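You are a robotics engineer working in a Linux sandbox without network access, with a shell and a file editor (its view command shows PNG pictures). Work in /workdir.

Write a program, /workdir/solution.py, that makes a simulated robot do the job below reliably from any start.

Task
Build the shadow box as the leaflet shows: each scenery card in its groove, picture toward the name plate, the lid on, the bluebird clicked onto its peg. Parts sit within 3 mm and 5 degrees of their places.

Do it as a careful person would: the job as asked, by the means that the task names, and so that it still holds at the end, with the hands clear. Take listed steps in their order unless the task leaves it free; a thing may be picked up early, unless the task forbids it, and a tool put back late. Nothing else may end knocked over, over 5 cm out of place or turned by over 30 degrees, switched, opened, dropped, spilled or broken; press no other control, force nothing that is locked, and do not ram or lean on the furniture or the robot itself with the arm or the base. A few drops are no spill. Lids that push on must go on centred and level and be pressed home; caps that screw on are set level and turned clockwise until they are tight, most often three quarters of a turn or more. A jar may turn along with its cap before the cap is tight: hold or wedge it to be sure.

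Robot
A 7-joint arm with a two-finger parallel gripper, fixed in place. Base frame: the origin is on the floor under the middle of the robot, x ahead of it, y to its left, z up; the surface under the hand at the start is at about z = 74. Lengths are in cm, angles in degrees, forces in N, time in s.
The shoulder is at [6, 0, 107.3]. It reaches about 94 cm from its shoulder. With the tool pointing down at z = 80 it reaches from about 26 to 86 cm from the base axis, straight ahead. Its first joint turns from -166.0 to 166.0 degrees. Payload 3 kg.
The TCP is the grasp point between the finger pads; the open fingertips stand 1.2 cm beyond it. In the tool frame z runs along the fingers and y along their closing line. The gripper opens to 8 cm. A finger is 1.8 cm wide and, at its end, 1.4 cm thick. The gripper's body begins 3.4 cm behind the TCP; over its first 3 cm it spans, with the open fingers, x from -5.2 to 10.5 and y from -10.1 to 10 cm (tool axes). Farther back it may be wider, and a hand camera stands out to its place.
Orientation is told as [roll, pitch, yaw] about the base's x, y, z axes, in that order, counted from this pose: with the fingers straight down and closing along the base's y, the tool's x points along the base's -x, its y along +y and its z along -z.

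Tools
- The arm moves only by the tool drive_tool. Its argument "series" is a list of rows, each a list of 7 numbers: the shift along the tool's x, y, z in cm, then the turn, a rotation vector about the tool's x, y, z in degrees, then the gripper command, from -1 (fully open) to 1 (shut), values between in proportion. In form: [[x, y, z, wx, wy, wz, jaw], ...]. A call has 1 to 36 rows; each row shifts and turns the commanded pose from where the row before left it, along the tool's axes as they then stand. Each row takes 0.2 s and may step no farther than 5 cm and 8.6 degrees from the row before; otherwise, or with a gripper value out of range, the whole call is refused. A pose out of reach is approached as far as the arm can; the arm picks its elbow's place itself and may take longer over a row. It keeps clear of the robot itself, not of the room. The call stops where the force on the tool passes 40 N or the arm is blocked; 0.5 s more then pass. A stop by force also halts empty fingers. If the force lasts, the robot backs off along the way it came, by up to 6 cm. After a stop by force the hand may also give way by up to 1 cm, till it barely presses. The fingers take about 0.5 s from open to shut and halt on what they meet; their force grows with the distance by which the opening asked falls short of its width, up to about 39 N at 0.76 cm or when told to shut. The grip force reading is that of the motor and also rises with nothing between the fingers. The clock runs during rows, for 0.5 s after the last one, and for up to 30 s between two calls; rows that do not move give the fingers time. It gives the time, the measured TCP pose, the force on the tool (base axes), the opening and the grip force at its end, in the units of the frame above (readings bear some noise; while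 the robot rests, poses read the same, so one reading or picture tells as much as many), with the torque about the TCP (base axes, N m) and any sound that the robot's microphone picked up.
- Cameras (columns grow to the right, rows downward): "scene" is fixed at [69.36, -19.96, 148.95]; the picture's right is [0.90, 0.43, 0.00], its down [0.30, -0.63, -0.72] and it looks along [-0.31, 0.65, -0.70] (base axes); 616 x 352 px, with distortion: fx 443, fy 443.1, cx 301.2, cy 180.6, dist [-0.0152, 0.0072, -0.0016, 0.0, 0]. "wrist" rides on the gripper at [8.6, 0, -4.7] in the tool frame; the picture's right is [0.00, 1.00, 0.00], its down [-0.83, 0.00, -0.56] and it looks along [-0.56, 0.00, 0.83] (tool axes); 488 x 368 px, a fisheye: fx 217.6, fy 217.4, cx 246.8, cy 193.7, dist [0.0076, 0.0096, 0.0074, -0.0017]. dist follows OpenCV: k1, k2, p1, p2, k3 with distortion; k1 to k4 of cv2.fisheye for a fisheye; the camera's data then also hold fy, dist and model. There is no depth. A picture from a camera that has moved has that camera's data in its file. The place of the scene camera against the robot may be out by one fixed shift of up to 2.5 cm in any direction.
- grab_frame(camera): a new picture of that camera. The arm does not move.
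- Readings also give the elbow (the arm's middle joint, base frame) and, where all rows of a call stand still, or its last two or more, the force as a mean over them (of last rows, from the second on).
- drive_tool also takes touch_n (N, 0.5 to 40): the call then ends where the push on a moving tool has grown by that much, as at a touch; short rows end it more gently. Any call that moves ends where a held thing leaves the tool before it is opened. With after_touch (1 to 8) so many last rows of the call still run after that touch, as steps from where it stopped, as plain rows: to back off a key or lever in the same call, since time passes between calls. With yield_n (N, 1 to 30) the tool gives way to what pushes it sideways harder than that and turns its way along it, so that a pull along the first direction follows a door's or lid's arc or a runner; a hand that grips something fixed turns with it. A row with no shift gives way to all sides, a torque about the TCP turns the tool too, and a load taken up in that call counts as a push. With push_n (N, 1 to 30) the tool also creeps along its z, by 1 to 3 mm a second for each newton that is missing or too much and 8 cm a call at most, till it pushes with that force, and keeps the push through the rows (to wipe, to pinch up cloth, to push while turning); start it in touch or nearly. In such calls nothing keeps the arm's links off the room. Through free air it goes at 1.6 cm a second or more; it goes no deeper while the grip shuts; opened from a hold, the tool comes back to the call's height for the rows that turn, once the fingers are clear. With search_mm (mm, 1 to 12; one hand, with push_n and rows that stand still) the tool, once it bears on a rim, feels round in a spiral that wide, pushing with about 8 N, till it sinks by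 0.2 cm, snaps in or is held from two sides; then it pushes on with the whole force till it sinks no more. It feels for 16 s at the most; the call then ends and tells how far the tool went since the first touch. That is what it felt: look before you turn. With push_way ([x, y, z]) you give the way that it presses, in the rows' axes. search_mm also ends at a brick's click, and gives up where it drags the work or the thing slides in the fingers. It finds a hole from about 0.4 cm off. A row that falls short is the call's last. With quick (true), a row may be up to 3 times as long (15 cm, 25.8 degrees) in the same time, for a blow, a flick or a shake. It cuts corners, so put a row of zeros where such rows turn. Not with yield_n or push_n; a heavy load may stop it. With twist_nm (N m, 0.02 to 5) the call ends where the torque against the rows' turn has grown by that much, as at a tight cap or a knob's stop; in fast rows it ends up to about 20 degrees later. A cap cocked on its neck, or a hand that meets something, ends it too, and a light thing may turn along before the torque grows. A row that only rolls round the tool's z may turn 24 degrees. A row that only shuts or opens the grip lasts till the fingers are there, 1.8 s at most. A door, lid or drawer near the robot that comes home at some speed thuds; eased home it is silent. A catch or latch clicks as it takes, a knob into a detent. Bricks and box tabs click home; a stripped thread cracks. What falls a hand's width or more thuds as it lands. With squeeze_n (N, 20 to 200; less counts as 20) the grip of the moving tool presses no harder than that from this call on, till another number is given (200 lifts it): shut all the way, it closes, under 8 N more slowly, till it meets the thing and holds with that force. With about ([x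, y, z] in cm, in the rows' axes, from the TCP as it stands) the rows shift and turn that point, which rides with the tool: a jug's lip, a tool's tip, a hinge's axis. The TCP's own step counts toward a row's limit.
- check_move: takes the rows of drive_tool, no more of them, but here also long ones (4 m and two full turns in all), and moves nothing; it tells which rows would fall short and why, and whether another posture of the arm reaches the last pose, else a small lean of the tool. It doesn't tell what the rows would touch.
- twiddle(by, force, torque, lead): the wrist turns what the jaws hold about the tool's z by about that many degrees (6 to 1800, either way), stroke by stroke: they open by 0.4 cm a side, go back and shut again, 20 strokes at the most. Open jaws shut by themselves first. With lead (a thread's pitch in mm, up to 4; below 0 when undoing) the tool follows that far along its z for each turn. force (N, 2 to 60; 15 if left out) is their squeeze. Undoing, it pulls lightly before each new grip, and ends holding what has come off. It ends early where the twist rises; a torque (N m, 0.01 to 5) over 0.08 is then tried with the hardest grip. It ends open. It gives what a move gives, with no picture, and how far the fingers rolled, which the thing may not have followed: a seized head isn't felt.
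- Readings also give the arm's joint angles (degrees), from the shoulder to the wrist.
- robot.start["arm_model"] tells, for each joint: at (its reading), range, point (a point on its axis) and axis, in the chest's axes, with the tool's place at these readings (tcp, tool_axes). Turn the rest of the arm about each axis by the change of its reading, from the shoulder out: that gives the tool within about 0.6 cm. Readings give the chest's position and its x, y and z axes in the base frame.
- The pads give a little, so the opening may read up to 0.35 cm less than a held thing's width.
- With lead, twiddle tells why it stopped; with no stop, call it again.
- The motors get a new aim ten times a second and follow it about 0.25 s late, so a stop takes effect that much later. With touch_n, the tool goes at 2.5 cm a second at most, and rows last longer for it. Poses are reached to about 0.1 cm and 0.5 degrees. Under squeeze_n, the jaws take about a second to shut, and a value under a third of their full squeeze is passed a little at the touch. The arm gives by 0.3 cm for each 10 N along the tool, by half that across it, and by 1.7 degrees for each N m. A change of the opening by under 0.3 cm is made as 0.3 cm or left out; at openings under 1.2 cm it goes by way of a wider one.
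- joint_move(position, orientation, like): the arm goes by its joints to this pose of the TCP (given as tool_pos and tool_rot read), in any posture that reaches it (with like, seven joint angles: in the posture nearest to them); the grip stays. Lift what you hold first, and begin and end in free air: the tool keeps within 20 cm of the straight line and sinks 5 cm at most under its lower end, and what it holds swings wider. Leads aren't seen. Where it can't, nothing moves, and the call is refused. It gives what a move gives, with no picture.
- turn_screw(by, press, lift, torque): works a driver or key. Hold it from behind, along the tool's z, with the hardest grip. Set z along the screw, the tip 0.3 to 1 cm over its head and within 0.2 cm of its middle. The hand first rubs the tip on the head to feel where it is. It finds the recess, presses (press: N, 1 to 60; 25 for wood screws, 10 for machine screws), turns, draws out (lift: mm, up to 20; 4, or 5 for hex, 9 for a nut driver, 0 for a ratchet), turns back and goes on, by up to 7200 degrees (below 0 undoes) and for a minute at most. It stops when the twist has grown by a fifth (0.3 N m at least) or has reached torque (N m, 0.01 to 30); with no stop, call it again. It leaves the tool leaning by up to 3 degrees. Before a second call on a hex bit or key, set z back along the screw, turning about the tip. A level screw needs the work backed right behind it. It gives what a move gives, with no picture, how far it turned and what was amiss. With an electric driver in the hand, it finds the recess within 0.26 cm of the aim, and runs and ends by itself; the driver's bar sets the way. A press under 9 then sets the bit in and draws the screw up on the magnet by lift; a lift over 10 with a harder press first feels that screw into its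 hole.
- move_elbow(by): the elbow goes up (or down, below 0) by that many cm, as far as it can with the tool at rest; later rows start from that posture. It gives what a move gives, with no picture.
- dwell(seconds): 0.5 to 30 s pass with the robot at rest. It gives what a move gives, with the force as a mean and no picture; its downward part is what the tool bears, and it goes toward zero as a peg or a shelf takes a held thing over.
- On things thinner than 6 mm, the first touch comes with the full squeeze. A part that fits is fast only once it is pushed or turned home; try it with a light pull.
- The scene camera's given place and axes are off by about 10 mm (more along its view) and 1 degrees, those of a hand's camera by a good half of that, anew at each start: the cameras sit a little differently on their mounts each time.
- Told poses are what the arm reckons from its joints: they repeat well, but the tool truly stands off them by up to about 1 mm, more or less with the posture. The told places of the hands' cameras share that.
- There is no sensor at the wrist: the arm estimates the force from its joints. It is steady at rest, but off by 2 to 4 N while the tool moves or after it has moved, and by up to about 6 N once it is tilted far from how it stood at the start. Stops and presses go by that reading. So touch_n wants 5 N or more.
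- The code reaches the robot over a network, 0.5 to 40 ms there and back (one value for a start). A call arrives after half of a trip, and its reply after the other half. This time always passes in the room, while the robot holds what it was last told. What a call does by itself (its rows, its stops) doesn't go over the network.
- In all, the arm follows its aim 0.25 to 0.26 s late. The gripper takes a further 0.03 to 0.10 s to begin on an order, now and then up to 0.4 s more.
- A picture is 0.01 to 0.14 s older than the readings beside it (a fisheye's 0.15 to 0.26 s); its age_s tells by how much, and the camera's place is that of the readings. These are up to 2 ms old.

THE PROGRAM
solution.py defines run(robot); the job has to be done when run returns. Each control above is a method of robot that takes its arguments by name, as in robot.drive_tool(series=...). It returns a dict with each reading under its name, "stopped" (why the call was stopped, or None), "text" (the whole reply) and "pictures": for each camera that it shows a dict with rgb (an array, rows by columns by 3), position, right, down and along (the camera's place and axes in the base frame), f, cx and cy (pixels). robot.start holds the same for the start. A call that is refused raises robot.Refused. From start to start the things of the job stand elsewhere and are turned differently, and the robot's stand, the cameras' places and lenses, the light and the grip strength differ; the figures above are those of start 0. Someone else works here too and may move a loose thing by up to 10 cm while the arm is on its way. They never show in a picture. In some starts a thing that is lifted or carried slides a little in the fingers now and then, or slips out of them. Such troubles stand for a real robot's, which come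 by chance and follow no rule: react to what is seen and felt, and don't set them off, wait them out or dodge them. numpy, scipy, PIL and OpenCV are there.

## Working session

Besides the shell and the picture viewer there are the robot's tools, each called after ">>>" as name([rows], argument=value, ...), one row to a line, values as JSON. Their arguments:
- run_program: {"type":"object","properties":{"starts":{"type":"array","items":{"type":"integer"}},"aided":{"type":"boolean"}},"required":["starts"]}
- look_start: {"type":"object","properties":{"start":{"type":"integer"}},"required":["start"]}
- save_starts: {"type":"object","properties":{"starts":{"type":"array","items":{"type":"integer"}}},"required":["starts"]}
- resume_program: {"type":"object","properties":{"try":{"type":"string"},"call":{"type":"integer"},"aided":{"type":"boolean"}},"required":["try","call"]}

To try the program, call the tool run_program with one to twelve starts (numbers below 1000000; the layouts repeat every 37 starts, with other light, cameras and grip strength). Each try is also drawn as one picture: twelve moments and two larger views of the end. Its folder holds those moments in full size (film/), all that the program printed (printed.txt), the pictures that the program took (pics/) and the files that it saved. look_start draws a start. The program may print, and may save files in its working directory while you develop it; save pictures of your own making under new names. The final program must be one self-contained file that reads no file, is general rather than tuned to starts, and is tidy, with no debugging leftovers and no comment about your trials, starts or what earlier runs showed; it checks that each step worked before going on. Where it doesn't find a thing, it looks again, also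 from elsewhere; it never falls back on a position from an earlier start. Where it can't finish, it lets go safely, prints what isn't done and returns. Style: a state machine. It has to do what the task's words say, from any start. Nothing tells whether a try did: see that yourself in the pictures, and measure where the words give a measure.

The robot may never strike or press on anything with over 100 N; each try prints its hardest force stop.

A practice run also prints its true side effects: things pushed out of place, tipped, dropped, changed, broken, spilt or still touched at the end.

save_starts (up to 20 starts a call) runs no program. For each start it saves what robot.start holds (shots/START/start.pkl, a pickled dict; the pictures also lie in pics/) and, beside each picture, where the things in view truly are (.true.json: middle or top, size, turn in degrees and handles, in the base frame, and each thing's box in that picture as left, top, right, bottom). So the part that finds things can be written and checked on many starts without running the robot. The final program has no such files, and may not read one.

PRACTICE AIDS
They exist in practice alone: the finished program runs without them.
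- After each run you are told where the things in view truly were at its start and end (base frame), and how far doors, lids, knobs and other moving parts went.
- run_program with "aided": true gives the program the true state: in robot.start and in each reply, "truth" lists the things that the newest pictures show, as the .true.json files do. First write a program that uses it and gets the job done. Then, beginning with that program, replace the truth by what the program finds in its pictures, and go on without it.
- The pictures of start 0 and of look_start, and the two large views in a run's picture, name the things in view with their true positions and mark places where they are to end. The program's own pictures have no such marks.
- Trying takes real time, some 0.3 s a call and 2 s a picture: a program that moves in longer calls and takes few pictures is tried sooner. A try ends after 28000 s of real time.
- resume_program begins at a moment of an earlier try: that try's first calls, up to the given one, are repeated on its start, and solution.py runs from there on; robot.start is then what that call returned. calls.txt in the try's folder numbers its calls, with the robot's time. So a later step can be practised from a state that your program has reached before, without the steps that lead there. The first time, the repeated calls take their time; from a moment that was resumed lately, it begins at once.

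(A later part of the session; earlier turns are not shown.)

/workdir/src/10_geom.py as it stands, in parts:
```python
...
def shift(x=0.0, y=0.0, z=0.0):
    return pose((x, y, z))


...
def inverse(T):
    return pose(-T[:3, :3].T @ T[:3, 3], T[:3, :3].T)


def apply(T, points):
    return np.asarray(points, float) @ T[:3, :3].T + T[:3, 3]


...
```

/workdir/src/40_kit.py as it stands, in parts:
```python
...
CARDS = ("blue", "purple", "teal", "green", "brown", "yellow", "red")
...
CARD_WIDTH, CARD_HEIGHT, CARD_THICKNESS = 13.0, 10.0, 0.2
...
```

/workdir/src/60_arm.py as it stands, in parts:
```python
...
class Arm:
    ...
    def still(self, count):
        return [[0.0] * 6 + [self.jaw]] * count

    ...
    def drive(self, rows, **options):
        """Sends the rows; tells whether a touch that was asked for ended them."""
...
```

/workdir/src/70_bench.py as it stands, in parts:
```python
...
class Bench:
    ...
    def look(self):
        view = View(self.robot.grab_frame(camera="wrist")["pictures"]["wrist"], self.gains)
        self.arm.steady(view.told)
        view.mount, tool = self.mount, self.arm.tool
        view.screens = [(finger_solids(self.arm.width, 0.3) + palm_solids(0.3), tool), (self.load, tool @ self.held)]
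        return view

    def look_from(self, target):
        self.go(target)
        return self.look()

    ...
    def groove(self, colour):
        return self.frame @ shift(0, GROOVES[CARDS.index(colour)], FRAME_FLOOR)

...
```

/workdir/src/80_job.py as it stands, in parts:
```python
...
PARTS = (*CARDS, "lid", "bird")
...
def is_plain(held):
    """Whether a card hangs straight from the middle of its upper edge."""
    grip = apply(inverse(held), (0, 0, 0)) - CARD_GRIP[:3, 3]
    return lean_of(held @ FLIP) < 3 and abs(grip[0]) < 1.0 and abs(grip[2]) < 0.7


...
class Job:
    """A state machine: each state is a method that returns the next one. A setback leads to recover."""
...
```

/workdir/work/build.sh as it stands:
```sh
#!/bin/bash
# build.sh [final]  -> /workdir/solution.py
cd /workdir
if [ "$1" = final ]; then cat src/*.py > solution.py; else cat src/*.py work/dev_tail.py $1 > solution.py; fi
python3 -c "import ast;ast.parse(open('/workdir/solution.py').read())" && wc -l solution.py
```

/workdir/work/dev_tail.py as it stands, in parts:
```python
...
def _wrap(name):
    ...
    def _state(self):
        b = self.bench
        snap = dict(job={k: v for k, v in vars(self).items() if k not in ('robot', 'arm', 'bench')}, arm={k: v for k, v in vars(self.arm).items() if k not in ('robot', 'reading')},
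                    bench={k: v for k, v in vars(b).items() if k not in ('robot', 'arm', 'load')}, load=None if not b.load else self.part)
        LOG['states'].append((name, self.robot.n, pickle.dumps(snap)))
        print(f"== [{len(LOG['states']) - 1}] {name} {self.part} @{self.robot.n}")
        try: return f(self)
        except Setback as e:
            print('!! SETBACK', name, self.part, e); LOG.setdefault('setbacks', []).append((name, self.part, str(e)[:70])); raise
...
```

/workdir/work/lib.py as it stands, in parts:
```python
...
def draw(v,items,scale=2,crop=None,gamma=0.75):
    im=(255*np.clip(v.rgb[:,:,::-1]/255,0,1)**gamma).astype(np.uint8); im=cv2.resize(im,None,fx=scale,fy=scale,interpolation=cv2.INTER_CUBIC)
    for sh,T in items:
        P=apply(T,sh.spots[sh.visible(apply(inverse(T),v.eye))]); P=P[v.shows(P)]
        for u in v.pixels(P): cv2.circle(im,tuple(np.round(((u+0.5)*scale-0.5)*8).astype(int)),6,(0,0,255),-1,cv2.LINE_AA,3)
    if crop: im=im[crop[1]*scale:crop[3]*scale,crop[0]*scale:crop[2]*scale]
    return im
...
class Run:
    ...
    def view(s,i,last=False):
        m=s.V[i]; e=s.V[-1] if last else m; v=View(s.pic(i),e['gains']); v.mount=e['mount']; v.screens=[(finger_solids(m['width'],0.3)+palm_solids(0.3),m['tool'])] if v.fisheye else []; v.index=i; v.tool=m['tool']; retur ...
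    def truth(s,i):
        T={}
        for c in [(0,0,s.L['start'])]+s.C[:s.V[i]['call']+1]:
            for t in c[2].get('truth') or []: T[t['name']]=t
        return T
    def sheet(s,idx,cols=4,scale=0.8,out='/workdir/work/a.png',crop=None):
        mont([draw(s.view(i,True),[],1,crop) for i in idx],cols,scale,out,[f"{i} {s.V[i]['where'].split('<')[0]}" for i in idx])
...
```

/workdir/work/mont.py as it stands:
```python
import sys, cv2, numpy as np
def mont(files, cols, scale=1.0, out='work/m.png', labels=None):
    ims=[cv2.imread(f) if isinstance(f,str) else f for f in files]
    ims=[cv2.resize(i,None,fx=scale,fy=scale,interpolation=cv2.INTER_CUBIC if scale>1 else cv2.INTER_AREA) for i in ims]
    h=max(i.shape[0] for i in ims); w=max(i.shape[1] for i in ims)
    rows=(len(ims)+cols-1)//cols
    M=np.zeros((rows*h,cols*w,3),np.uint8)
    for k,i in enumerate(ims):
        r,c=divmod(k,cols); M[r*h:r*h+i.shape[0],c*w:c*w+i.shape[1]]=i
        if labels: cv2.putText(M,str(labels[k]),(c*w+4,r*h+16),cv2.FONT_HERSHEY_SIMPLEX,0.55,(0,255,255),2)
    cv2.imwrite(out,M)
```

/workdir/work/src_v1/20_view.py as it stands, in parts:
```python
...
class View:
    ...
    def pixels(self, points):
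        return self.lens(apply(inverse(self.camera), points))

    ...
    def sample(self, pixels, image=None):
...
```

```bash
cd /workdir; sed -n '175,190p' runs/014_start9/trace.txt | cut -c1-220; sed -n '/pick_card green/,/check_card green/p' runs/014_start5/trace.txt | cut -c1-220 | grep -v "fit FRAME"; for d in runs/014_start*; do echo -n "$d: "; grep -h "grip<shut_on\|^#.*\(slot_card\|pick_card\|regrip_card\) [0-9]*r" $d/trace.txt | grep -o " w[0-9.]* " | tr -d 'w\n' | sed 's/ [1-9][0-9.]* / |/g; s/|\( *|\)*/|/g'; echo; done
```

```text
== [20] regrip_card yellow @131
#132 check_move manages<can_go<suits every row is in reach
#133 214s regrip_card 14r  p[-1.57, 65.39, 87.3] r[0.1, -12.1, 134.2] F[-0.9, -1.4, -0.3] w0.19 q7 -34.7  
#134 217s feel<regrip_card 15r {'touch_n': 8.0} p[-1.55, 65.45, 84.35] r[0.1, -12.1, 134.7] F[-0.4, -1.8, 2.3] w0.19 q7 -34.5 stopped in row 13: the force on the tool changed by as much as was asked; the commanded po 
#135 218s feel<regrip_card 6r {'touch_n': 8.0} p[-1.52, 65.47, 84.35] r[0.1, -12.1, 134.7] F[-0.9, -2.2, 0.7] w0.19 q7 -34.5 stopped in row 3: the force on the tool changed by as much as was asked; the commanded pos 
#136 220s grip<let_go<regrip_card 5r  p[-1.61, 65.43, 84.31] r[0.1, -12.1, 134.2] F[-1.0, -2.0, 0.8] w1.2 q7 -33.9  
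#137 222s regrip_card 7r  p[-4.32, 68.27, 84.23] r[-0.2, 0.0, 134.7] F[1.3, -2.3, -0.9] w1.2 q7 -26.5  
#138 223s grip<shut_on<regrip_card 5r  p[-4.31, 68.27, 84.23] r[-0.2, 0.0, 134.6] F[1.4, -2.3, -0.9] w0.19 q7 -26.5  
== [21] slot_card yellow @138
#139 225s slot_card 16r  p[1.83, 64.83, 98.6] r[0.0, 0.1, 136.1] F[-0.2, -0.2, 0.7] w0.0 q7 -36.0 stopped in row 7: the held thing left the tool; the commanded pose is now the measured one HEARD thud
!! SETBACK slot_card yellow stopped in row 7: the held thing left the tool; the commanded pose is now the measured one
yellow: stopped in row 7: the held thing left the tool; the commanded pose is now the measured one
== [22] recover yellow @139
#140 227s rise<recover 6r  p[1.82, 64.81, 102.57] r[0.0, 0.1, 136.1] F[0.7, -1.3, 0.2] w0.0 q7 -36.7  
#141 228s recover 3r  p[1.82, 64.8, 103.62] r[0.0, 0.1, 136.1] F[0.7, -0.8, -0.9] w0.0 q7 -36.9  
#142 230s overview<recover 6r  p[12.3, 67.46, 105.77] r[0.1, 0.0, 132.3] F[0.3, -2.0, -1.1] w7.98 q7 -42.4  
== [12] pick_card green @84
#85 check_move manages<can_go<choose_card_grip every row is in reach
#86 146s pick_card 10r  p[37.4, 61.07, 92.21] r[0.2, 0.0, 132.8] F[0.3, -0.1, 0.4] w8.01 q7 -66.6  
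#88 147s pick_card 4r  p[40.47, 63.68, 91.15] r[0.1, 0.0, 132.8] F[-0.4, -1.4, 1.0] w8.01 q7 -67.9  
  fit green v[25, 26] pick_card at [42.26 65.45 74.69] yaw -47.59 lean 0.39 moved [-0.05 -0.02 -0.09 -0.39  0.   -0.2 ] score 0.73 n 424
COSTS green [[0.27, 1.02, 0.7, 1.9], [0.96, 0.96, 0.96, 0.96]]
#90 149s take<pick_card 6r  p[42.31, 65.45, 87.1] r[0.0, 0.0, 132.1] F[0.3, -0.4, 0.8] w2.38 q7 -67.8  
#91 151s feel<take<pick_card 7r {'touch_n': 8.0} p[42.23, 65.42, 84.15] r[0.0, 0.1, 132.1] F[-1.2, -0.5, 1.6] w2.38 q7 -67.5  
#92 152s grip<shut_on<take 5r  p[42.23, 65.42, 84.15] r[-0.1, 0.1, 132.3] F[-0.7, -0.1, 1.1] w0.2 q7 -67.7  
#93 154s pick_card 7r  p[42.23, 65.43, 86.35] r[0.0, 0.0, 132.2] F[0.8, 0.2, -0.1] w0.08 q7 -67.6  
== [13] slot_card green @93
#94 158s slot_card 15r  p[38.87, 39.96, 98.91] r[-0.3, 0.2, 137.4] F[0.5, 0.2, 0.7] w0.08 q7 -86.5  
  fit held v[27] fit_held_card<fit_held_card<slot_card at [38.94 40.03 89.43] yaw -42.43 lean 0.41 moved [-0.    0.02 -0.    0.08  0.    0.12] score 0.67 n 191
   HELD [ 0.28  0.02 -0.    0.08  0.    0.12] 0.67
#96 159s slot_card 4r  p[41.67, 37.55, 97.76] r[0.1, -0.1, 138.0] F[-1.1, -0.3, 0.1] w0.08 q7 -91.4  
#98 162s feel<slot_card 13r {'touch_n': 10} p[41.76, 37.41, 94.69] r[0.1, 0.0, 138.0] F[1.0, -0.9, 0.8] w0.08 q7 -91.1  
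#99 166s feel<slot_card 18r {'touch_n': 10} p[41.79, 37.45, 87.26] r[0.1, -0.1, 137.9] F[-0.4, -0.2, 3.5] w0.08 q7 -89.8 stopped in row 17: the force on the tool changed by as much as was asked; the commanded po 
#100 168s feel<slot_card 3r {'touch_n': 10} p[41.8, 37.45, 87.26] r[0.1, -0.1, 137.9] F[-0.6, -0.5, 1.7] w0.08 q7 -89.8 stopped in row 3: the force on the tool changed by as much as was asked; the commanded pos 
#101 169s grip<let_go<slot_card 5r  p[41.69, 37.44, 87.27] r[0.1, -0.1, 137.9] F[-0.3, -0.7, 0.5] w1.29 q7 -89.7  
#102 171s rise<slot_card 7r  p[41.73, 37.47, 94.29] r[0.1, -0.1, 137.9] F[0.0, -0.6, -0.2] w1.29 q7 -90.9  
== [14] check_card green @102
runs/014_start0:  | 0.21  0.21  0.21  0.21  0.21  0.21  | 0.13  0.13  0.13  0.13  0.13  0.13  | 0.21  0.21  0.21  0.21  0.21  0.21  0.21  | 0.13  0.13  0.13  0.13  0.13  0.13  | 0.13  0.13  0.13  0.13  0.13  0.13  | 0.13  0.13  0.13  0.13  0.13  0.13  | 0.15  0.15  0.15  0.15  0.15  0.15  |
runs/014_start1:  | 0.18  0.18  0.18  0.18  0.18  | 0.18  0.18  0.18  0.18  0.18  | 0.15  0.15  0.15  0.15  0.15  0.15  | 0.18  0.18  0.18  0.18  0.18  0.18  | 0.18  0.18  0.18  0.18  0.18  0.18  | 0.15  0.15  0.15  0.15  0.15  0.15  | 0.18  0.18  0.18  0.18  0.18  0.18  | 0.15  0.15  0.15  0.15  0.15  0.15  |
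runs/014_start12:  | 0.15  0.12  0.12  0.12  0.15  0.15  | 0.12  0.12  0.12  0.12  0.09  0.09  0.09  | 0.19  0.19  0.19  0.19  0.19  0.19  | 0.12  0.12  0.09  0.09  0.09  0.09  0.09  | 0.12  0.12  0.12  0.12  0.12  0.12  0.12  | 0.12  0.12  0.09  0.09  0.09  0.09  0.09  | 0.15  0.15  0.12  0.12  0.15  0.15  |
runs/014_start13: 
runs/014_start2:  | 0.19  0.19  0.19  0.19  0.19  | 0.14  0.14  0.14  0.14  0.14  | 0.12  0.12  0.12  0.12  0.12  0.12  | 0.12  0.12  0.12  0.12  0.12  0.12  | 0.19  0.19  0.19  0.19  0.19  0.19  | 0.12  0.12  0.12  0.12  0.12  0.12  | 0.12  0.12  0.12  0.12  0.12  0.12  0.12  0.12  0.12  | 0.14  0.14  0.14  0.14  0.14  0.14  |
runs/014_start3:  | 0.15  0.15  0.15  0.15  0.15  | 0.19  0.19  0.19  0.19  0.19  | 0.19  0.19  0.19  0.19  0.19  0.19  | 0.15  0.15  0.15  0.15  0.15  0.15  | 0.19  0.19  0.19  0.19  0.19  0.19  | 0.15  0.15  0.15  0.15  0.15  0.15  | 0.15  0.15  0.15  0.15  0.15  0.15  | 0.15  0.15  0.15  0.15  0.15  0.15  |
runs/014_start4:  | 0.2  0.2  0.2  0.2  0.2  | 0.2  0.2  0.2  0.2  0.2  | 0.2  0.2  0.2  0.2  0.2  0.2  | 0.2  0.2  0.2  0.2  0.2  0.2  | 0.2  0.2  0.2  0.2  0.2  0.2  | 0.15  0.15  0.15  0.15  0.15  0.15  | 0.2  0.2  0.2  0.2  0.2  0.2  | 0.2  0.2  0.2  0.2  0.2  0.2  |
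runs/014_start5:  | 0.2  0.2  0.2  0.2  0.2  | 0.2  0.2  0.2  0.2  0.2  | 0.2  0.2  0.2  0.2  0.2  0.2  | 0.2  0.2  0.2  0.2  0.2  0.2  | 0.2  0.08  0.08  0.08  0.08  0.08  0.08  | 0.2  0.2  0.2  0.2  0.2  0.2  | 0.2  0.08  0.0  |
runs/014_start6: 
runs/014_start7:  | 0.2  0.2  0.2  0.2  0.2  0.2  | 0.2  0.2  0.2  0.2  0.2  0.2  | 0.14  0.14  0.14  0.14  0.14  0.14  | 0.14  0.14  0.14  0.14  0.14  0.14  | 0.2  0.2  0.2  0.2  0.2  0.2  | 0.14  0.14  0.14  0.14  0.14  0.14  | 0.14  0.14  0.14  0.14  0.14  0.14  |
runs/014_start8:  | 0.18  0.16  0.16  0.16  0.16  | 0.21  0.21  0.21  0.21  0.21  | 0.13  0.13  0.13  0.13  0.13  0.13  | 0.21  0.21  0.21  0.21  0.21  0.21  | 0.21  0.21  0.21  0.21  0.21  0.21  | 0.13  0.13  0.13  0.13  0.13  0.13  | 0.13  0.13  0.13  0.13  0.13  0.13  | 0.16  0.21  0.21  0.21  0.21  0.21  |
runs/014_start9:  | 0.19  0.19  0.19  0.19  0.19  | 0.19  0.19  0.19  0.19  0.19  | 0.19  0.19  0.19  0.19  0.19  0.19  | 0.19  0.19  0.19  0.19  0.19  0.19  | 0.19  0.19  0.19  0.19  0.19  0.19  | 0.19  0.19  0.19  0.19  0.19  0.19  | 0.19  0.19  0.19  0.19  0.19  | 0.19  0.0  |
```

```bash
cd /workdir; cat runs/014_start12/trace.txt | cut -c1-250 | grep -v "fit BOARD\|search_lid" | sed -n '/\[31\] seat_lid/,/recover bird/p'; cd work; cat > t20.py <<'E'
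from lib import *
import os
for d in sorted(glob.glob('/workdir/runs/%s_*'%sys.argv[1])):
    r=Run(os.path.basename(d)+'*') if 0 else None
    r=Run.__new__(Run); r.dir=d; r.L=pickle.load(open(d+'/log.pkl','rb')); r.V=r.L['views']; r.C=r.L['calls']
    out=[]
    for i,m in enumerate(r.V):
        if m['held'] is None: continue
        part=[p for p in PARTS if p not in m['placed']][0]
        if part not in CARDS: continue
        t=[t for t in r.C[m['call']][2].get('truth') or [] if t['name'].startswith(part)]
        if not t: continue
        c=apply(inverse(m['tool']),t[0]['centre'])
        out.append('%s %.1f/%.1f%s'%(part[:2],c[0],c[2]-4.4,'t%d'%t[0]['tilt'] if t[0]['tilt'] else ''))
    print(os.path.basename(d),' '.join(out))
E
python3 t20.py 014
```

```text
== [31] seat_lid lid @223
#224 377s seat_lid 24r  p[53.43, 28.12, 96.52] r[0.1, 0.4, 52.0] F[-0.3, 0.5, 0.5] w4.8 q7 -21.6  
  fit LID v[75] refit_load<seat_lid at [53.43 28.06 93.92] yaw 51.86 lean 0.06 moved [-0.    0.   -0.   -0.01  0.02  0.01] score 0.77 n 385
  fit FRAME v[76] fit_frame<track_frame<seat_lid at [53.48 28.15 74.91] yaw 51.60 lean 0.00 moved [-0.01  0.    0.01 -0.   -0.   -0.06] score 0.62 n 486
#227 379s seat_lid 5r  p[53.53, 28.24, 90.91] r[0.1, 0.4, 51.5] F[-0.2, -0.4, -0.4] w4.8 q7 -21.1  
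  fit LID v[77] refit_load<seat_lid at [53.52 28.18 88.3 ] yaw 51.32 lean 0.13 moved [ 0.    0.01 -0.   -0.06  0.01 -0.02] score 0.77 n 387
  fit FRAME v[78] fit_frame<track_frame<seat_lid at [53.49 28.16 74.94] yaw 51.68 lean 0.00 moved [ 0.    0.01  0.01  0.   -0.    0.08] score 0.56 n 102
#230 382s feel<seat_lid 15r {'touch_n': 8.0} p[53.51, 28.16, 88.54] r[0.1, 0.3, 51.6] F[0.3, 0.0, 0.6] w4.8 q7 -21.3 stopped in row 12: the force on the tool changed by as much as was asked; the commanded po 
#231 383s feel<seat_lid 5r {'touch_n': 8.0} p[53.54, 28.17, 88.53] r[0.0, 0.3, 51.5] F[-1.0, 0.6, 1.7] w4.8 q7 -21.2 stopped in row 3: the force on the tool changed by as much as was asked; the commanded pos 
#232 386s press<seat_lid 14r {'touch_n': 20} p[53.52, 28.19, 88.51] r[0.0, 0.3, 51.5] F[0.0, -0.2, 1.1] w4.8 q7 -21.0 stopped in row 10: the force on the tool changed by as much as was asked; the commanded po 
#233 387s grip<let_go<seat_lid 5r  p[53.52, 28.18, 88.52] r[0.0, 0.3, 51.5] F[-0.1, -0.2, 0.5] w6.79 q7 -21.0  
#234 389s rise<seat_lid 8r  p[53.46, 28.19, 97.5] r[0.0, 0.3, 51.5] F[0.2, -0.9, 0.8] w6.79 q7 -20.8  
  fit LID v[79] track_lid<seat_lid at [53.55 28.16 85.89] yaw 51.32 lean 0.13 moved [ 0.04 -0.05  0.05 -0.11  0.07 -0.37] score 0.88 n 564
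== [32] find_bird bird @235
#236 395s look_at_bird<search_bird<find_bird 27r  p[-12.91, 56.69, 96.02] r[-15.0, -13.5, 108.7] F[-0.8, -0.1, -0.2] w8.0 q7 34.3 stopped in row 23: the force on the tool passed its limit at 149 N (the readings are from  
!! SETBACK find_bird bird stopped in row 23: the force on the tool passed its limit at 149 N (the readings are from after the stop); the commanded pose is now the measured one
bird: stopped in row 23: the force on the tool passed its limit at 149 N (the readings are from after the stop); the commanded pose is now the measured one
== [33] recover bird @236
014_start0 bl 0.2/-0.1 bl 0.1/-0.1 pu -0.0/0.0 pu -0.0/0.0 te 0.1/-0.1 te 0.1/-0.0 gr 0.1/0.1 gr 0.1/0.0 br 0.1/0.1 br 0.0/0.1 ye 0.0/0.1 ye 0.0/0.1t1 re -0.0/0.0 re -0.0/0.1
014_start1 bl 0.1/-0.0 bl 0.1/-0.0 pu 0.2/0.2 pu 0.2/0.2 te 0.2/0.1 te 0.2/0.1 gr 0.1/-0.1 gr 0.1/-0.0 br 0.1/0.2 br 0.1/0.2 ye -0.0/0.0 ye -0.0/0.0 re 0.2/0.1 re 0.1/0.1
014_start12 bl -0.1/0.1 bl -0.0/0.1 pu -0.1/0.7 pu -0.1/0.6t1 te -0.1/0.1 te -0.2/0.1 gr 0.2/0.6 gr 0.1/0.7 br -0.0/0.5t1 br 0.0/0.5t1 ye -0.1/0.8 ye -0.1/0.7 re 0.2/0.2 re 0.1/0.1
014_start13 
014_start2 bl 0.4/0.1t1 bl 0.3/0.1 pu 0.1/0.1 pu 0.1/0.1 te 0.1/0.0 te 0.1/-0.0 gr -0.1/-0.1 gr 0.0/-0.1t1 br -0.1/0.1 br -0.1/0.1 ye 0.1/0.0 ye 0.1/0.0 re 0.0/0.1 re 0.1/0.1
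014_start3 bl -0.2/-0.0 bl -0.2/0.0 pu 0.1/0.0 pu 0.1/-0.1 te 0.1/0.1 te 0.1/0.1 gr 0.1/-0.0 gr 0.0/-0.1 br 0.1/0.0 br 0.1/0.1 ye 0.1/0.1 ye 0.1/0.1 re -0.0/0.1 re 0.0/0.1
014_start4 bl 0.2/0.1 bl 0.2/0.0 pu -0.0/-0.0 pu 0.1/0.0 te 0.1/-0.2 te 0.1/-0.2 gr 0.0/-0.0 gr 0.0/0.1 br 0.2/0.1 br 0.1/0.2 ye -0.0/0.0 ye -0.0/0.0 re -0.1/-0.1t1 re -0.0/-0.1t1
014_start5 bl -0.1/-0.1 bl -0.1/-0.2 pu 0.0/-0.0 pu -0.1/-0.0 te -0.0/-0.0 te -0.0/-0.1 gr 0.0/1.4t1 gr 0.1/1.5 br 0.2/-0.0 br 0.1/-0.1
014_start6 
014_start7 bl -0.0/0.1 bl -0.0/-0.0 pu 0.0/0.0 pu 0.0/0.0t1 te 0.0/0.1 te 0.1/0.1 gr 0.1/0.1 gr 0.1/0.1 br -0.2/-0.1t1 br -0.1/-0.1t1 ye -0.0/0.1 ye 0.0/0.1 re -0.0/0.1 re -0.1/0.0
014_start8 bl -0.2/0.0 bl -0.3/0.0 pu -0.0/0.1 pu -0.1/0.1 te 0.0/0.0 te 0.0/-0.0 gr 0.0/-0.0 gr 0.0/-0.0 br 0.0/0.1 br 0.0/0.2 ye -0.2/0.1 ye -0.1/0.2 re 0.0/-0.0 re -0.0/0.0
014_start9 bl 0.0/-0.0 bl 0.1/-0.1 pu 0.1/-0.0 pu 0.1/0.0 te 0.2/-0.0 te 0.2/0.1 gr 0.2/-0.0 gr 0.2/0.0 br 0.3/-0.1 br 0.2/-0.0
```

```bash
cd /workdir/work; cat > t24.py <<'E'
from lib import *
ims=[];labs=[]
for name in ['014_start5','014_start9','013_start13','013_start12']:
    r=Run(name); k=[i for i,m in enumerate(r.V) if 'recover' in m['where'] and m['held'] is None][:3]
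    for i in k:
        ims.append(draw(r.view(i),[],1)); labs.append(f'{name} {i}')
    print(name,[t for n,t in r.truth(k[-1]).items() if t.get('tilt') and 'card' in n])
mont(ims,3,1.2,'/workdir/work/a.png',labs)
E
python3 t24.py
```

```text
014_start5 [{'name': 'yellow scenery card', 'centre': [28.1, 49.1, 75.9], 'size': [13.0, 0.2, 10.0], 'yaw': -45.0, 'tilt': 90, 'foot_top_z': [74.9, 76.8]}, {'name': 'red scenery card', 'centre': [36.9, 60.5, 79.9], 'size': [13.0, 0.2, 10.0], 'yaw': -47.0, 'tilt': 3, 'foot_top_z': [74.9, 84.9]}]
014_start9 [{'name': 'yellow scenery card', 'centre': [0.2, 72.0, 75.9], 'size': [13.0, 0.2, 10.0], 'yaw': -43.0, 'tilt': 90, 'foot_top_z': [74.9, 76.8]}, {'name': 'red scenery card', 'centre': [17.0, 67.7, 79.9], 'size': [13.0, 0.2, 10.0], 'yaw': -45.0, 'tilt': 3, 'foot_top_z': [74.9, 84.9]}]
013_start13 [{'name': 'blue scenery card', 'centre': [58.8, 51.0, 78.5], 'size': [13.0, 0.2, 10.0], 'yaw': 33.0, 'tilt': 44, 'foot_top_z': [74.9, 82.2]}, {'name': 'brown scenery card', 'centre': [22.5, 58.1, 79.9], 'size': [13.0, 0.2, 10.0], 'yaw': -45.0, 'tilt': 2, 'foot_top_z': [74.9, 84.9]}, {'name': 'red scenery card', 'centre': [32.3, 68.0, 79.9], 'size': [13.0, 0.2, 10.0], 'yaw': -45.0, 'tilt': 3, 'foot_top_z': [74.9, 84.9]}]
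013_start12 [{'name': 'blue scenery card', 'centre': [60.8, 10.7, 75.0], 'size': [13.0, 0.2, 10.0], 'yaw': -79.0, 'tilt': 90, 'foot_top_z': [74.9, 75.1]}, {'name': 'brown scenery card', 'centre': [27.4, 43.5, 79.9], 'size': [13.0, 0.2, 10.0], 'yaw': -45.0, 'tilt': 2, 'foot_top_z': [74.9, 84.9]}, {'name': 'red scenery card', 'centre': [37.3, 53.4, 79.9], 'size': [13.0, 0.2, 10.0], 'yaw': -45.0, 'tilt': 3, 'foot_top_z': [74.9, 84.9]}]
```

View /workdir/work/a.png

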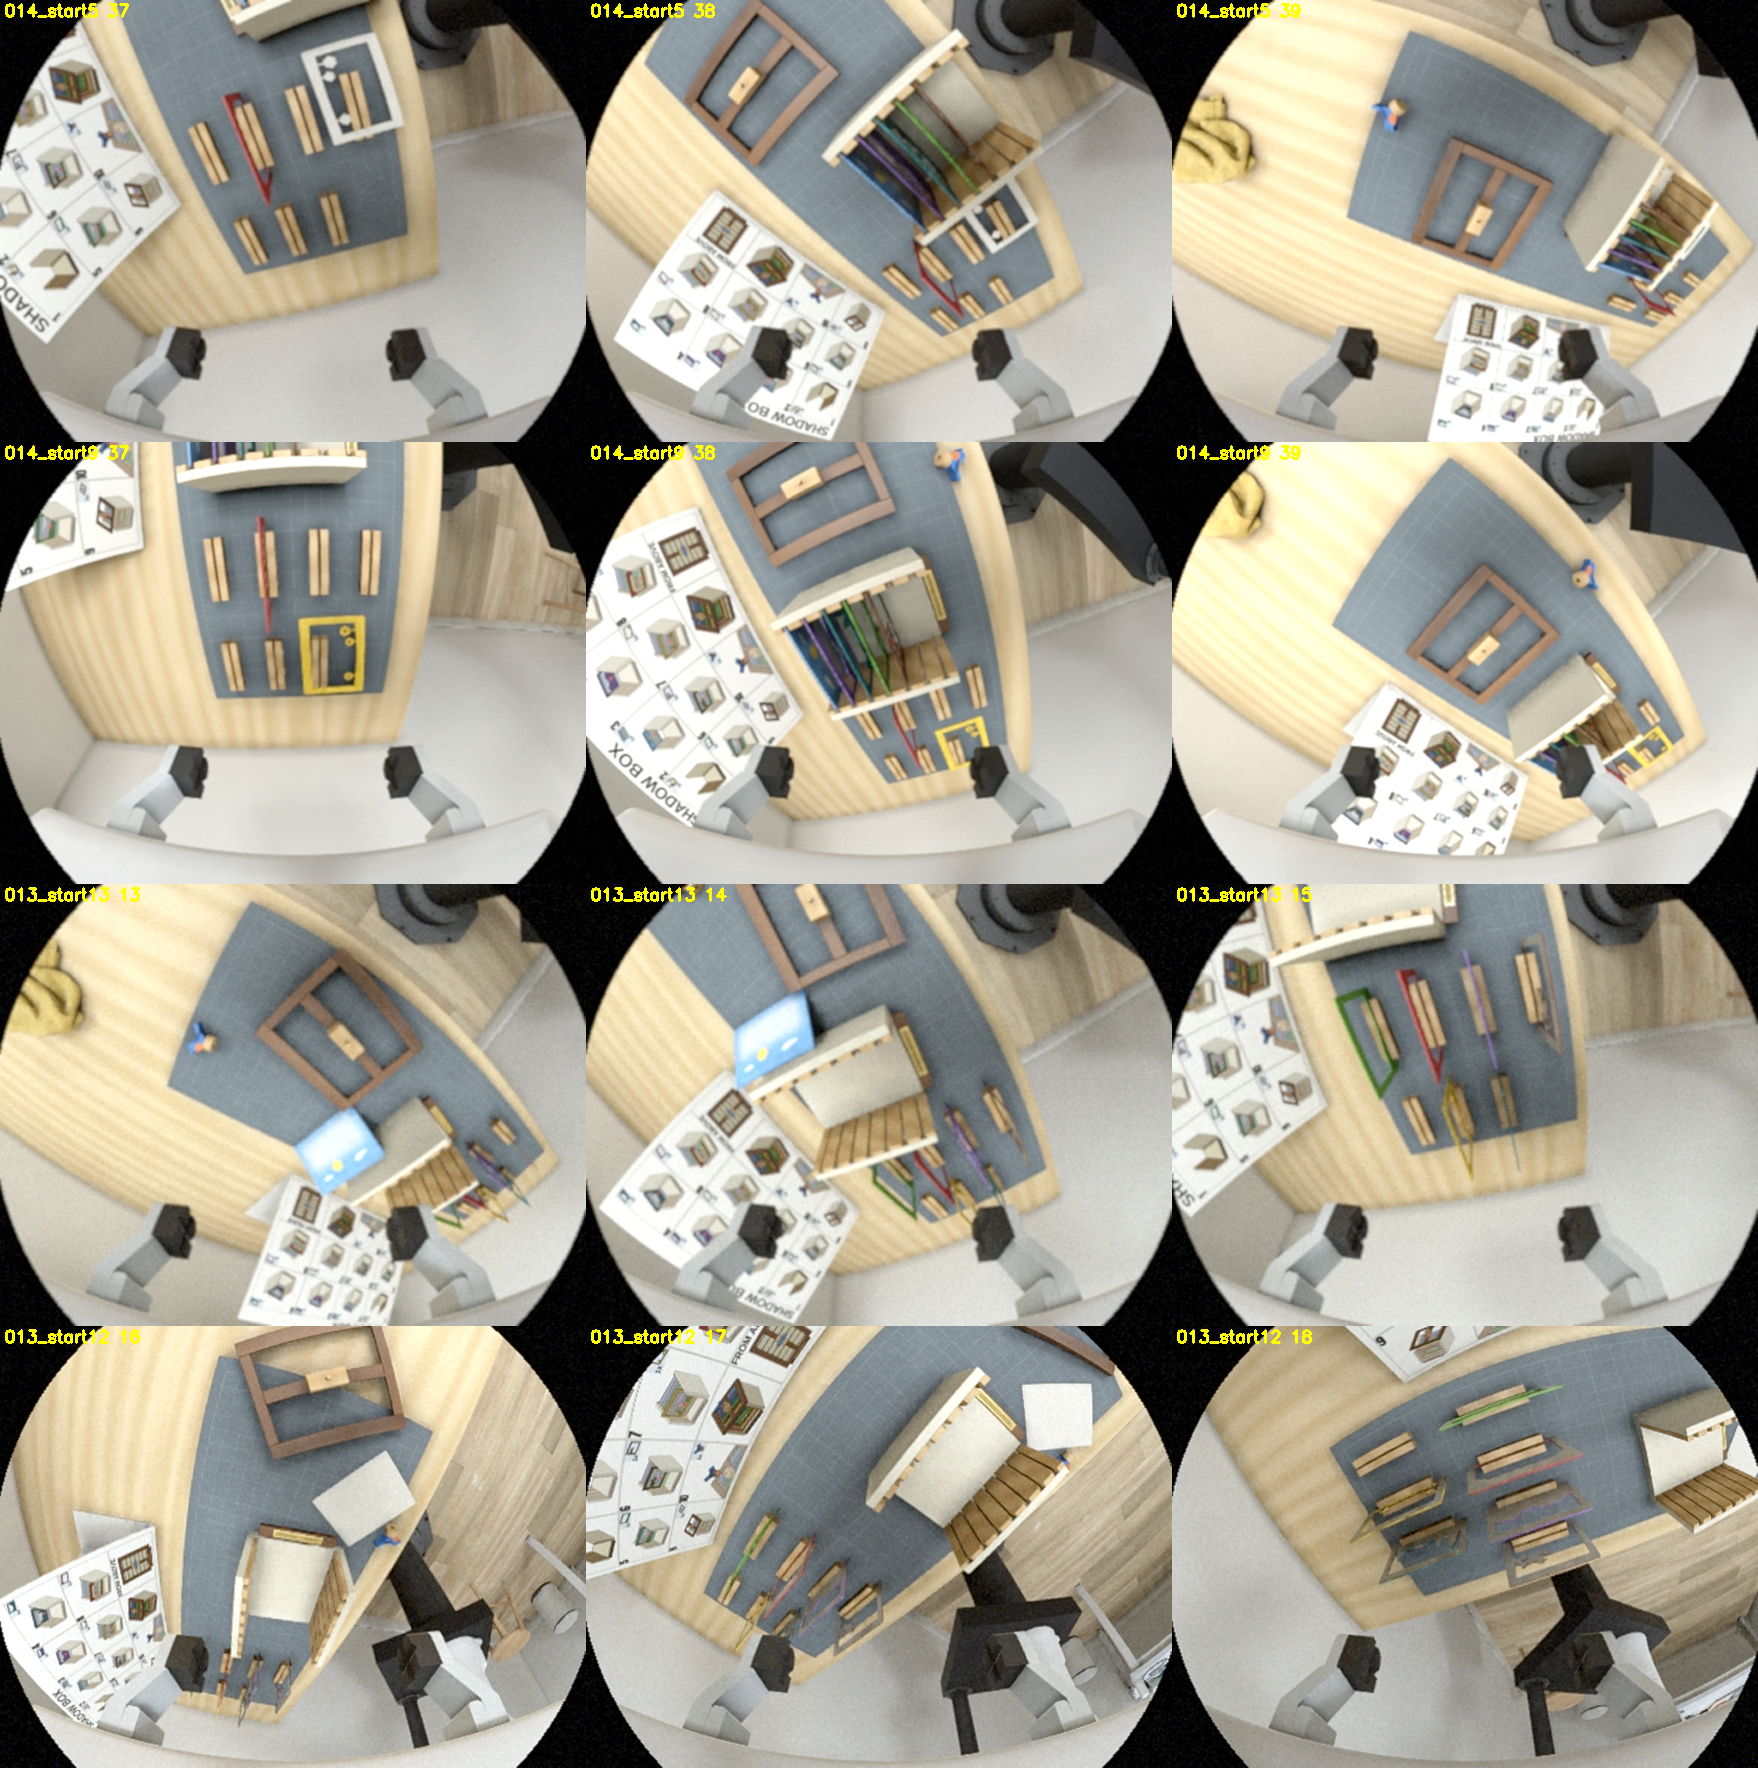

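```bash
cd /workdir
cat > /tmp/deep.py <<'E'
CARD_GRIP = shift(z=CARD_HEIGHT - 2.8)
def _slot(self):
    arm, bench = self.arm, self.bench
    if not is_plain(bench.held): return self.regrip_card
    bench.look_from(shift(z=13.2) @ bench.groove(self.part) @ inverse(bench.held))
    for k in range(3):
        arm.drive(arm.still(10)); bench.look()
    return None
Job.slot_card = _slot
E
cd work; sed -i 's#subprocess.run(\[.*\]);#subprocess.run(["/workdir/work/build.sh","/tmp/res.py "+" ".join(sys.argv[4:])]);#' resume.py; cat resume.py; python3 resume.py 014_start9 20 regrip_card /tmp/deep.py
```

```text
import sys,pickle,base64,subprocess,glob
d=sorted(glob.glob(f'/workdir/runs/{sys.argv[1]}*'))[0]; name,n,blob=pickle.load(open(d+'/log.pkl','rb'))['states'][int(sys.argv[2])]
if len(sys.argv)>3: name=sys.argv[3]
open('/tmp/res.py','w').write('RESUME=%r\n'%((name,n,base64.b64encode(blob)),))
subprocess.run(["/workdir/work/build.sh","/tmp/res.py "+" ".join(sys.argv[4:])]); print('try',d.split('/')[-1],'call',n,name)
1720 solution.py
try 014_start9 call 131 regrip_card
```

>>> resume_program(try="014_start9", call=131, aided=true)

```text
start 9: the program ran to its end; ended at 210 s after 0 calls; force stops 0; side effects: scene daisies is still touched; picture: runs/015_start9/film.png
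truly, at the start (base frame, cm): shadow box frame middle [28.1, 52.7, 80.7], turned -45.0 degrees; blue scenery card middle [10.9, 84.2, 79.9], turned -45.0 degrees; purple scenery card middle [12.2, 63.0, 79.9], turned -45.0 degrees; teal scenery card middle [0.9, 74.3, 79.9], turned -45.0 degrees; green scenery card middle [22.1, 72.8, 79.9], turned -45.0 degrees; brown scenery card middle [7.1, 57.9, 79.9], turned -45.0 degrees; yellow scenery card middle [5.9, 79.3, 79.9], turned -45.0 degrees; red scenery card middle [17.0, 67.8, 79.9], turned -45.0 degrees; shadow box lid middle [43.9, 38.8, 77.1], turned -45.0 degrees; wooden bluebird middle [28.2, 28.9, 75.6], turned -73.0 degrees; shadow box project board middle [27.7, 52.3, 75.2], turned -45.0 degrees; shadow box leaflet middle [54.9, 67.7, 87.3], turned -50.0 degrees
truly, at the end (base frame, cm): shadow box frame middle [28.2, 52.7, 80.7], turned -45.0 degrees; blue scenery card middle [34.0, 58.4, 81.5], turned -45.0 degrees; purple scenery card middle [32.2, 56.7, 81.5], turned -45.0 degrees; teal scenery card middle [30.6, 55.0, 81.5], turned -45.0 degrees; green scenery card middle [28.9, 53.3, 81.5], turned -45.0 degrees; brown scenery card middle [27.1, 51.6, 81.5], turned -45.0 degrees; yellow scenery card middle [5.9, 79.3, 82.1], turned -45.0 degrees; red scenery card middle [17.0, 67.7, 79.9], turned -45.0 degrees; shadow box lid middle [43.9, 38.8, 77.1], turned -45.0 degrees; shadow box project board middle [27.7, 52.3, 75.2], turned -45.0 degrees
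AttributeError: Can't get local object 'run.<locals>.<lambda>'
SETBACKS [] heard []
cpu 0 s, calls 131, views 0
```

```bash
cd /workdir/work; sed -i "s/if k not in ('robot', 'arm', 'bench')}/if k not in ('robot', 'arm', 'bench', 'survey')}/" dev_tail.py; python3 resume.py 014_start9 20 regrip_card /tmp/deep.py
```

```text
1720 solution.py
try 014_start9 call 131 regrip_card
```

>>> resume_program(try="014_start9", call=131, aided=true)

```text
start 9: the program ran to its end; ended at 356 s after 88 calls; force stops 0; side effects: scene daisies is still touched; picture: runs/016_start9/film.png
truly, at the start (base frame, cm): shadow box frame middle [28.1, 52.7, 80.7], turned -45.0 degrees; blue scenery card middle [10.9, 84.2, 79.9], turned -45.0 degrees; purple scenery card middle [12.2, 63.0, 79.9], turned -45.0 degrees; teal scenery card middle [0.9, 74.3, 79.9], turned -45.0 degrees; green scenery card middle [22.1, 72.8, 79.9], turned -45.0 degrees; brown scenery card middle [7.1, 57.9, 79.9], turned -45.0 degrees; yellow scenery card middle [5.9, 79.3, 79.9], turned -45.0 degrees; red scenery card middle [17.0, 67.8, 79.9], turned -45.0 degrees; shadow box lid middle [43.9, 38.8, 77.1], turned -45.0 degrees; wooden bluebird middle [28.2, 28.9, 75.6], turned -73.0 degrees; shadow box project board middle [27.7, 52.3, 75.2], turned -45.0 degrees; shadow box leaflet middle [54.9, 67.7, 87.3], turned -50.0 degrees
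truly, at the end (base frame, cm): shadow box frame middle [28.2, 52.7, 80.7], turned -45.0 degrees; blue scenery card middle [34.0, 58.4, 81.5], turned -45.0 degrees; purple scenery card middle [32.2, 56.7, 81.5], turned -45.0 degrees; teal scenery card middle [30.6, 55.0, 81.5], turned -45.0 degrees; green scenery card middle [28.9, 53.3, 81.5], turned -45.0 degrees; brown scenery card middle [27.1, 51.6, 81.5], turned -45.0 degrees; yellow scenery card middle [0.9, 74.6, 93.1], turned -45.0 degrees; red scenery card middle [17.0, 67.7, 79.9], turned -45.0 degrees; shadow box lid middle [43.9, 38.8, 77.1], turned -45.0 degrees; shadow box project board middle [27.7, 52.3, 75.2], turned -45.0 degrees
Not done: yellow, red, lid, bird
SETBACKS [('regrip_card', 'yellow', 'the fingers did not get hold'), ('pick_card', 'yellow', 'the card is not in its stand'), ('pick_card', 'yellow', 'the card is not in its stand'), ('pick_card', 'yellow', 'the card is not in its stand'), ('pick_card', 'yellow', 'the card is not in its stand'), ('pick_card', 'yellow', 'the card is not in its stand'), ('pick_card', 'yellow', 'the card is not in its stand')] heard []
cpu 23 s, calls 219, views 30
```

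```bash
cd /workdir; head -20 runs/016_start9/trace.txt | cut -c1-230; cd work; cat > t25.py <<'E'
from lib import *
r=Run('016_start9'); r.sheet([0,1,2],3,1.2)
E
python3 t25.py
```

```text
== [0] regrip_card yellow @131
#132 check_move manages<can_go<suits every row is in reach
#133 214s regrip_card<<lambda> 14r  p[-1.58, 65.37, 87.23] r[0.0, -12.2, 134.3] F[-1.2, -1.4, 0.8] w0.19 q7 -34.8  
#134 217s feel<regrip_card<<lambda> 15r {'touch_n': 8.0} p[-1.54, 65.43, 84.31] r[0.0, -12.2, 134.3] F[-0.7, -1.4, 2.0] w0.19 q7 -34.2 stopped in row 13: the force on the tool changed by as much as was asked; the commanded po 
#135 218s feel<regrip_card<<lambda> 6r {'touch_n': 8.0} p[-1.51, 65.46, 84.31] r[0.0, -12.2, 134.3] F[0.1, -1.4, 1.1] w0.19 q7 -34.1 stopped in row 3: the force on the tool changed by as much as was asked; the commanded pos 
#136 220s grip<let_go<regrip_card 5r  p[-1.62, 65.38, 84.29] r[0.0, -12.2, 134.8] F[-0.1, -0.6, -0.1] w1.2 q7 -34.5  
#137 222s regrip_card<<lambda> 7r  p[-4.32, 68.39, 82.02] r[0.1, 0.3, 134.2] F[1.3, -1.8, -0.4] w1.2 q7 -26.2  
#138 223s grip<shut_on<regrip_card 5r  p[-4.32, 68.39, 82.02] r[0.1, 0.3, 134.2] F[1.3, -1.8, -0.4] w0.0 q7 -26.2  
#139 225s grip<shut_on<regrip_card 5r  p[-4.32, 68.39, 82.02] r[0.1, 0.3, 134.2] F[1.3, -1.8, -0.4] w1.2 q7 -26.2  
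!! SETBACK regrip_card yellow the fingers did not get hold
yellow: the fingers did not get hold
== [1] recover yellow @139
#140 227s rise<recover 6r  p[-4.29, 68.4, 86.05] r[0.1, 0.3, 134.2] F[1.3, -1.4, -0.3] w1.2 q7 -26.7  
#141 228s recover 6r  p[-4.27, 68.37, 87.08] r[0.1, 0.3, 134.2] F[0.7, -1.1, 0.2] w1.2 q7 -26.7  
#142 231s overview<recover 12r  p[12.23, 67.39, 105.74] r[0.0, -0.1, 132.4] F[-0.9, 0.4, -1.1] w7.98 q7 -42.6  
#144 234s overview<recover 10r  p[29.29, 48.15, 105.68] r[-0.1, 0.0, 112.5] F[0.2, -0.8, 1.0] w7.98 q7 -48.5  
#146 236s overview<recover 10r  p[45.49, 29.4, 105.71] r[0.2, -0.1, 85.1] F[-0.9, -0.3, -0.2] w7.98 q7 -48.6  
  fit BOARD v[0, 1, 2] track_board<recover at [27.56 52.31 74.82] yaw -45.17 lean 0.07 moved [-0.03 -0.02 -0.01 -0.05  0.04  0.02] score 0.83 n 1399
  fit FRAME v[0, 1, 2] fit_frame<search_frame<recover at [28.67 53.31 74.91] yaw -45.17 lean 0.24 moved [-0.01 -0.    0.   -0.03  0.04  0.01] score 0.69 n 2402
  fit FRAME v[0, 1, 2] fit_frame<search_frame<recover at [28.67 53.31 74.91] yaw -45.17 lean 0.24 moved [-0.01 -0.    0.   -0.03  0.04  0.01] score 0.69 n 2402
```

View /workdir/work/a.png

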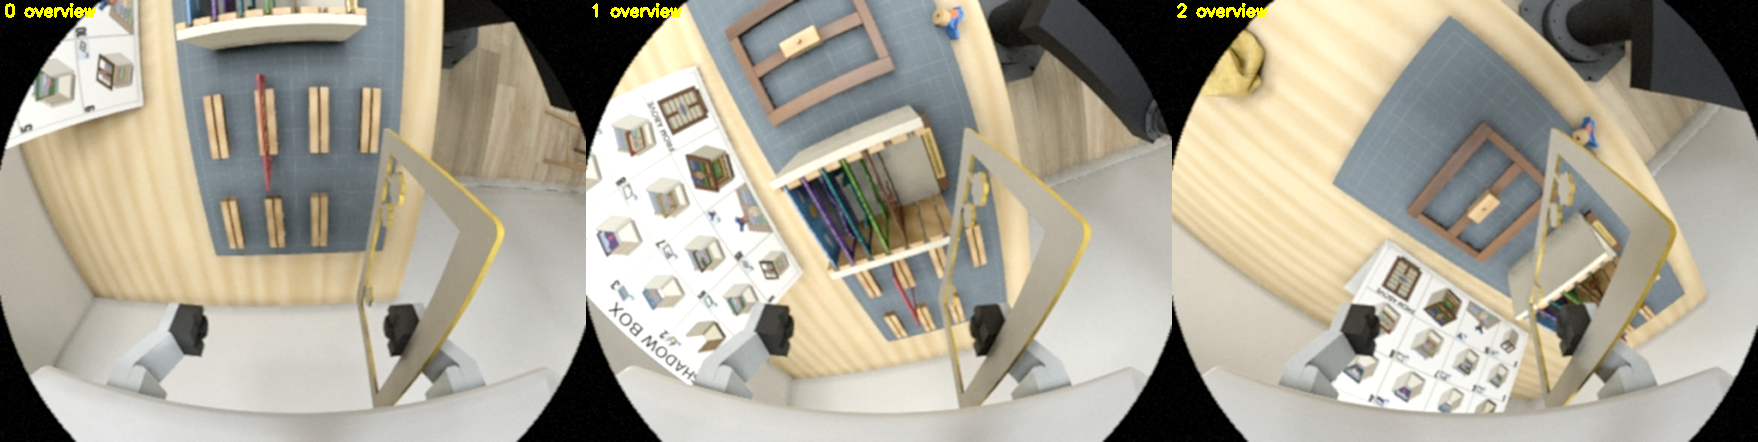

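```bash
cd /workdir
cd work; cat > t26.py <<'E'
from lib import *
def rect(v,T,us,vs,f,step=1,s=1):
    U,V=np.meshgrid(us,vs); P=apply(T,f(U,V)); im=v.sample(v.pixels(P)); im=(255*np.clip(im[:,:,::-1]/255,0,1)**0.7).astype(np.uint8).copy()
    for a in np.arange(np.ceil(min(us)),max(us),step):
        j=int(np.argmin(abs(us-a))); im[::6,j]=(0,0,255); cv2.putText(im,'%g'%a,(j+2,12),0,0.4,(0,255,255))
    for a in np.arange(np.ceil(min(vs)),max(vs),step):
        j=int(np.argmin(abs(vs-a))); im[j,::6]=(0,0,255); cv2.putText(im,'%g'%a,(2,j-2),0,0.4,(0,255,255))
    return im
r=Run('014_start7'); ims=[];labs=[]
for f in r.F:
    if f['name'] in CARDS and f['where'].startswith('pick_card'):
        v=r.view(f['views'][0]); ims.append(rect(v,f['pose'],np.arange(-7.5,7.5,0.025),np.arange(11,-0.5,-0.025),lambda U,V:np.stack([U,0*U-0.1,V],-1))); labs.append(f['name'])
mont(ims,3,1,'/workdir/work/a.png',labs)
E
python3 t26.py
```

```text
(no output)
```

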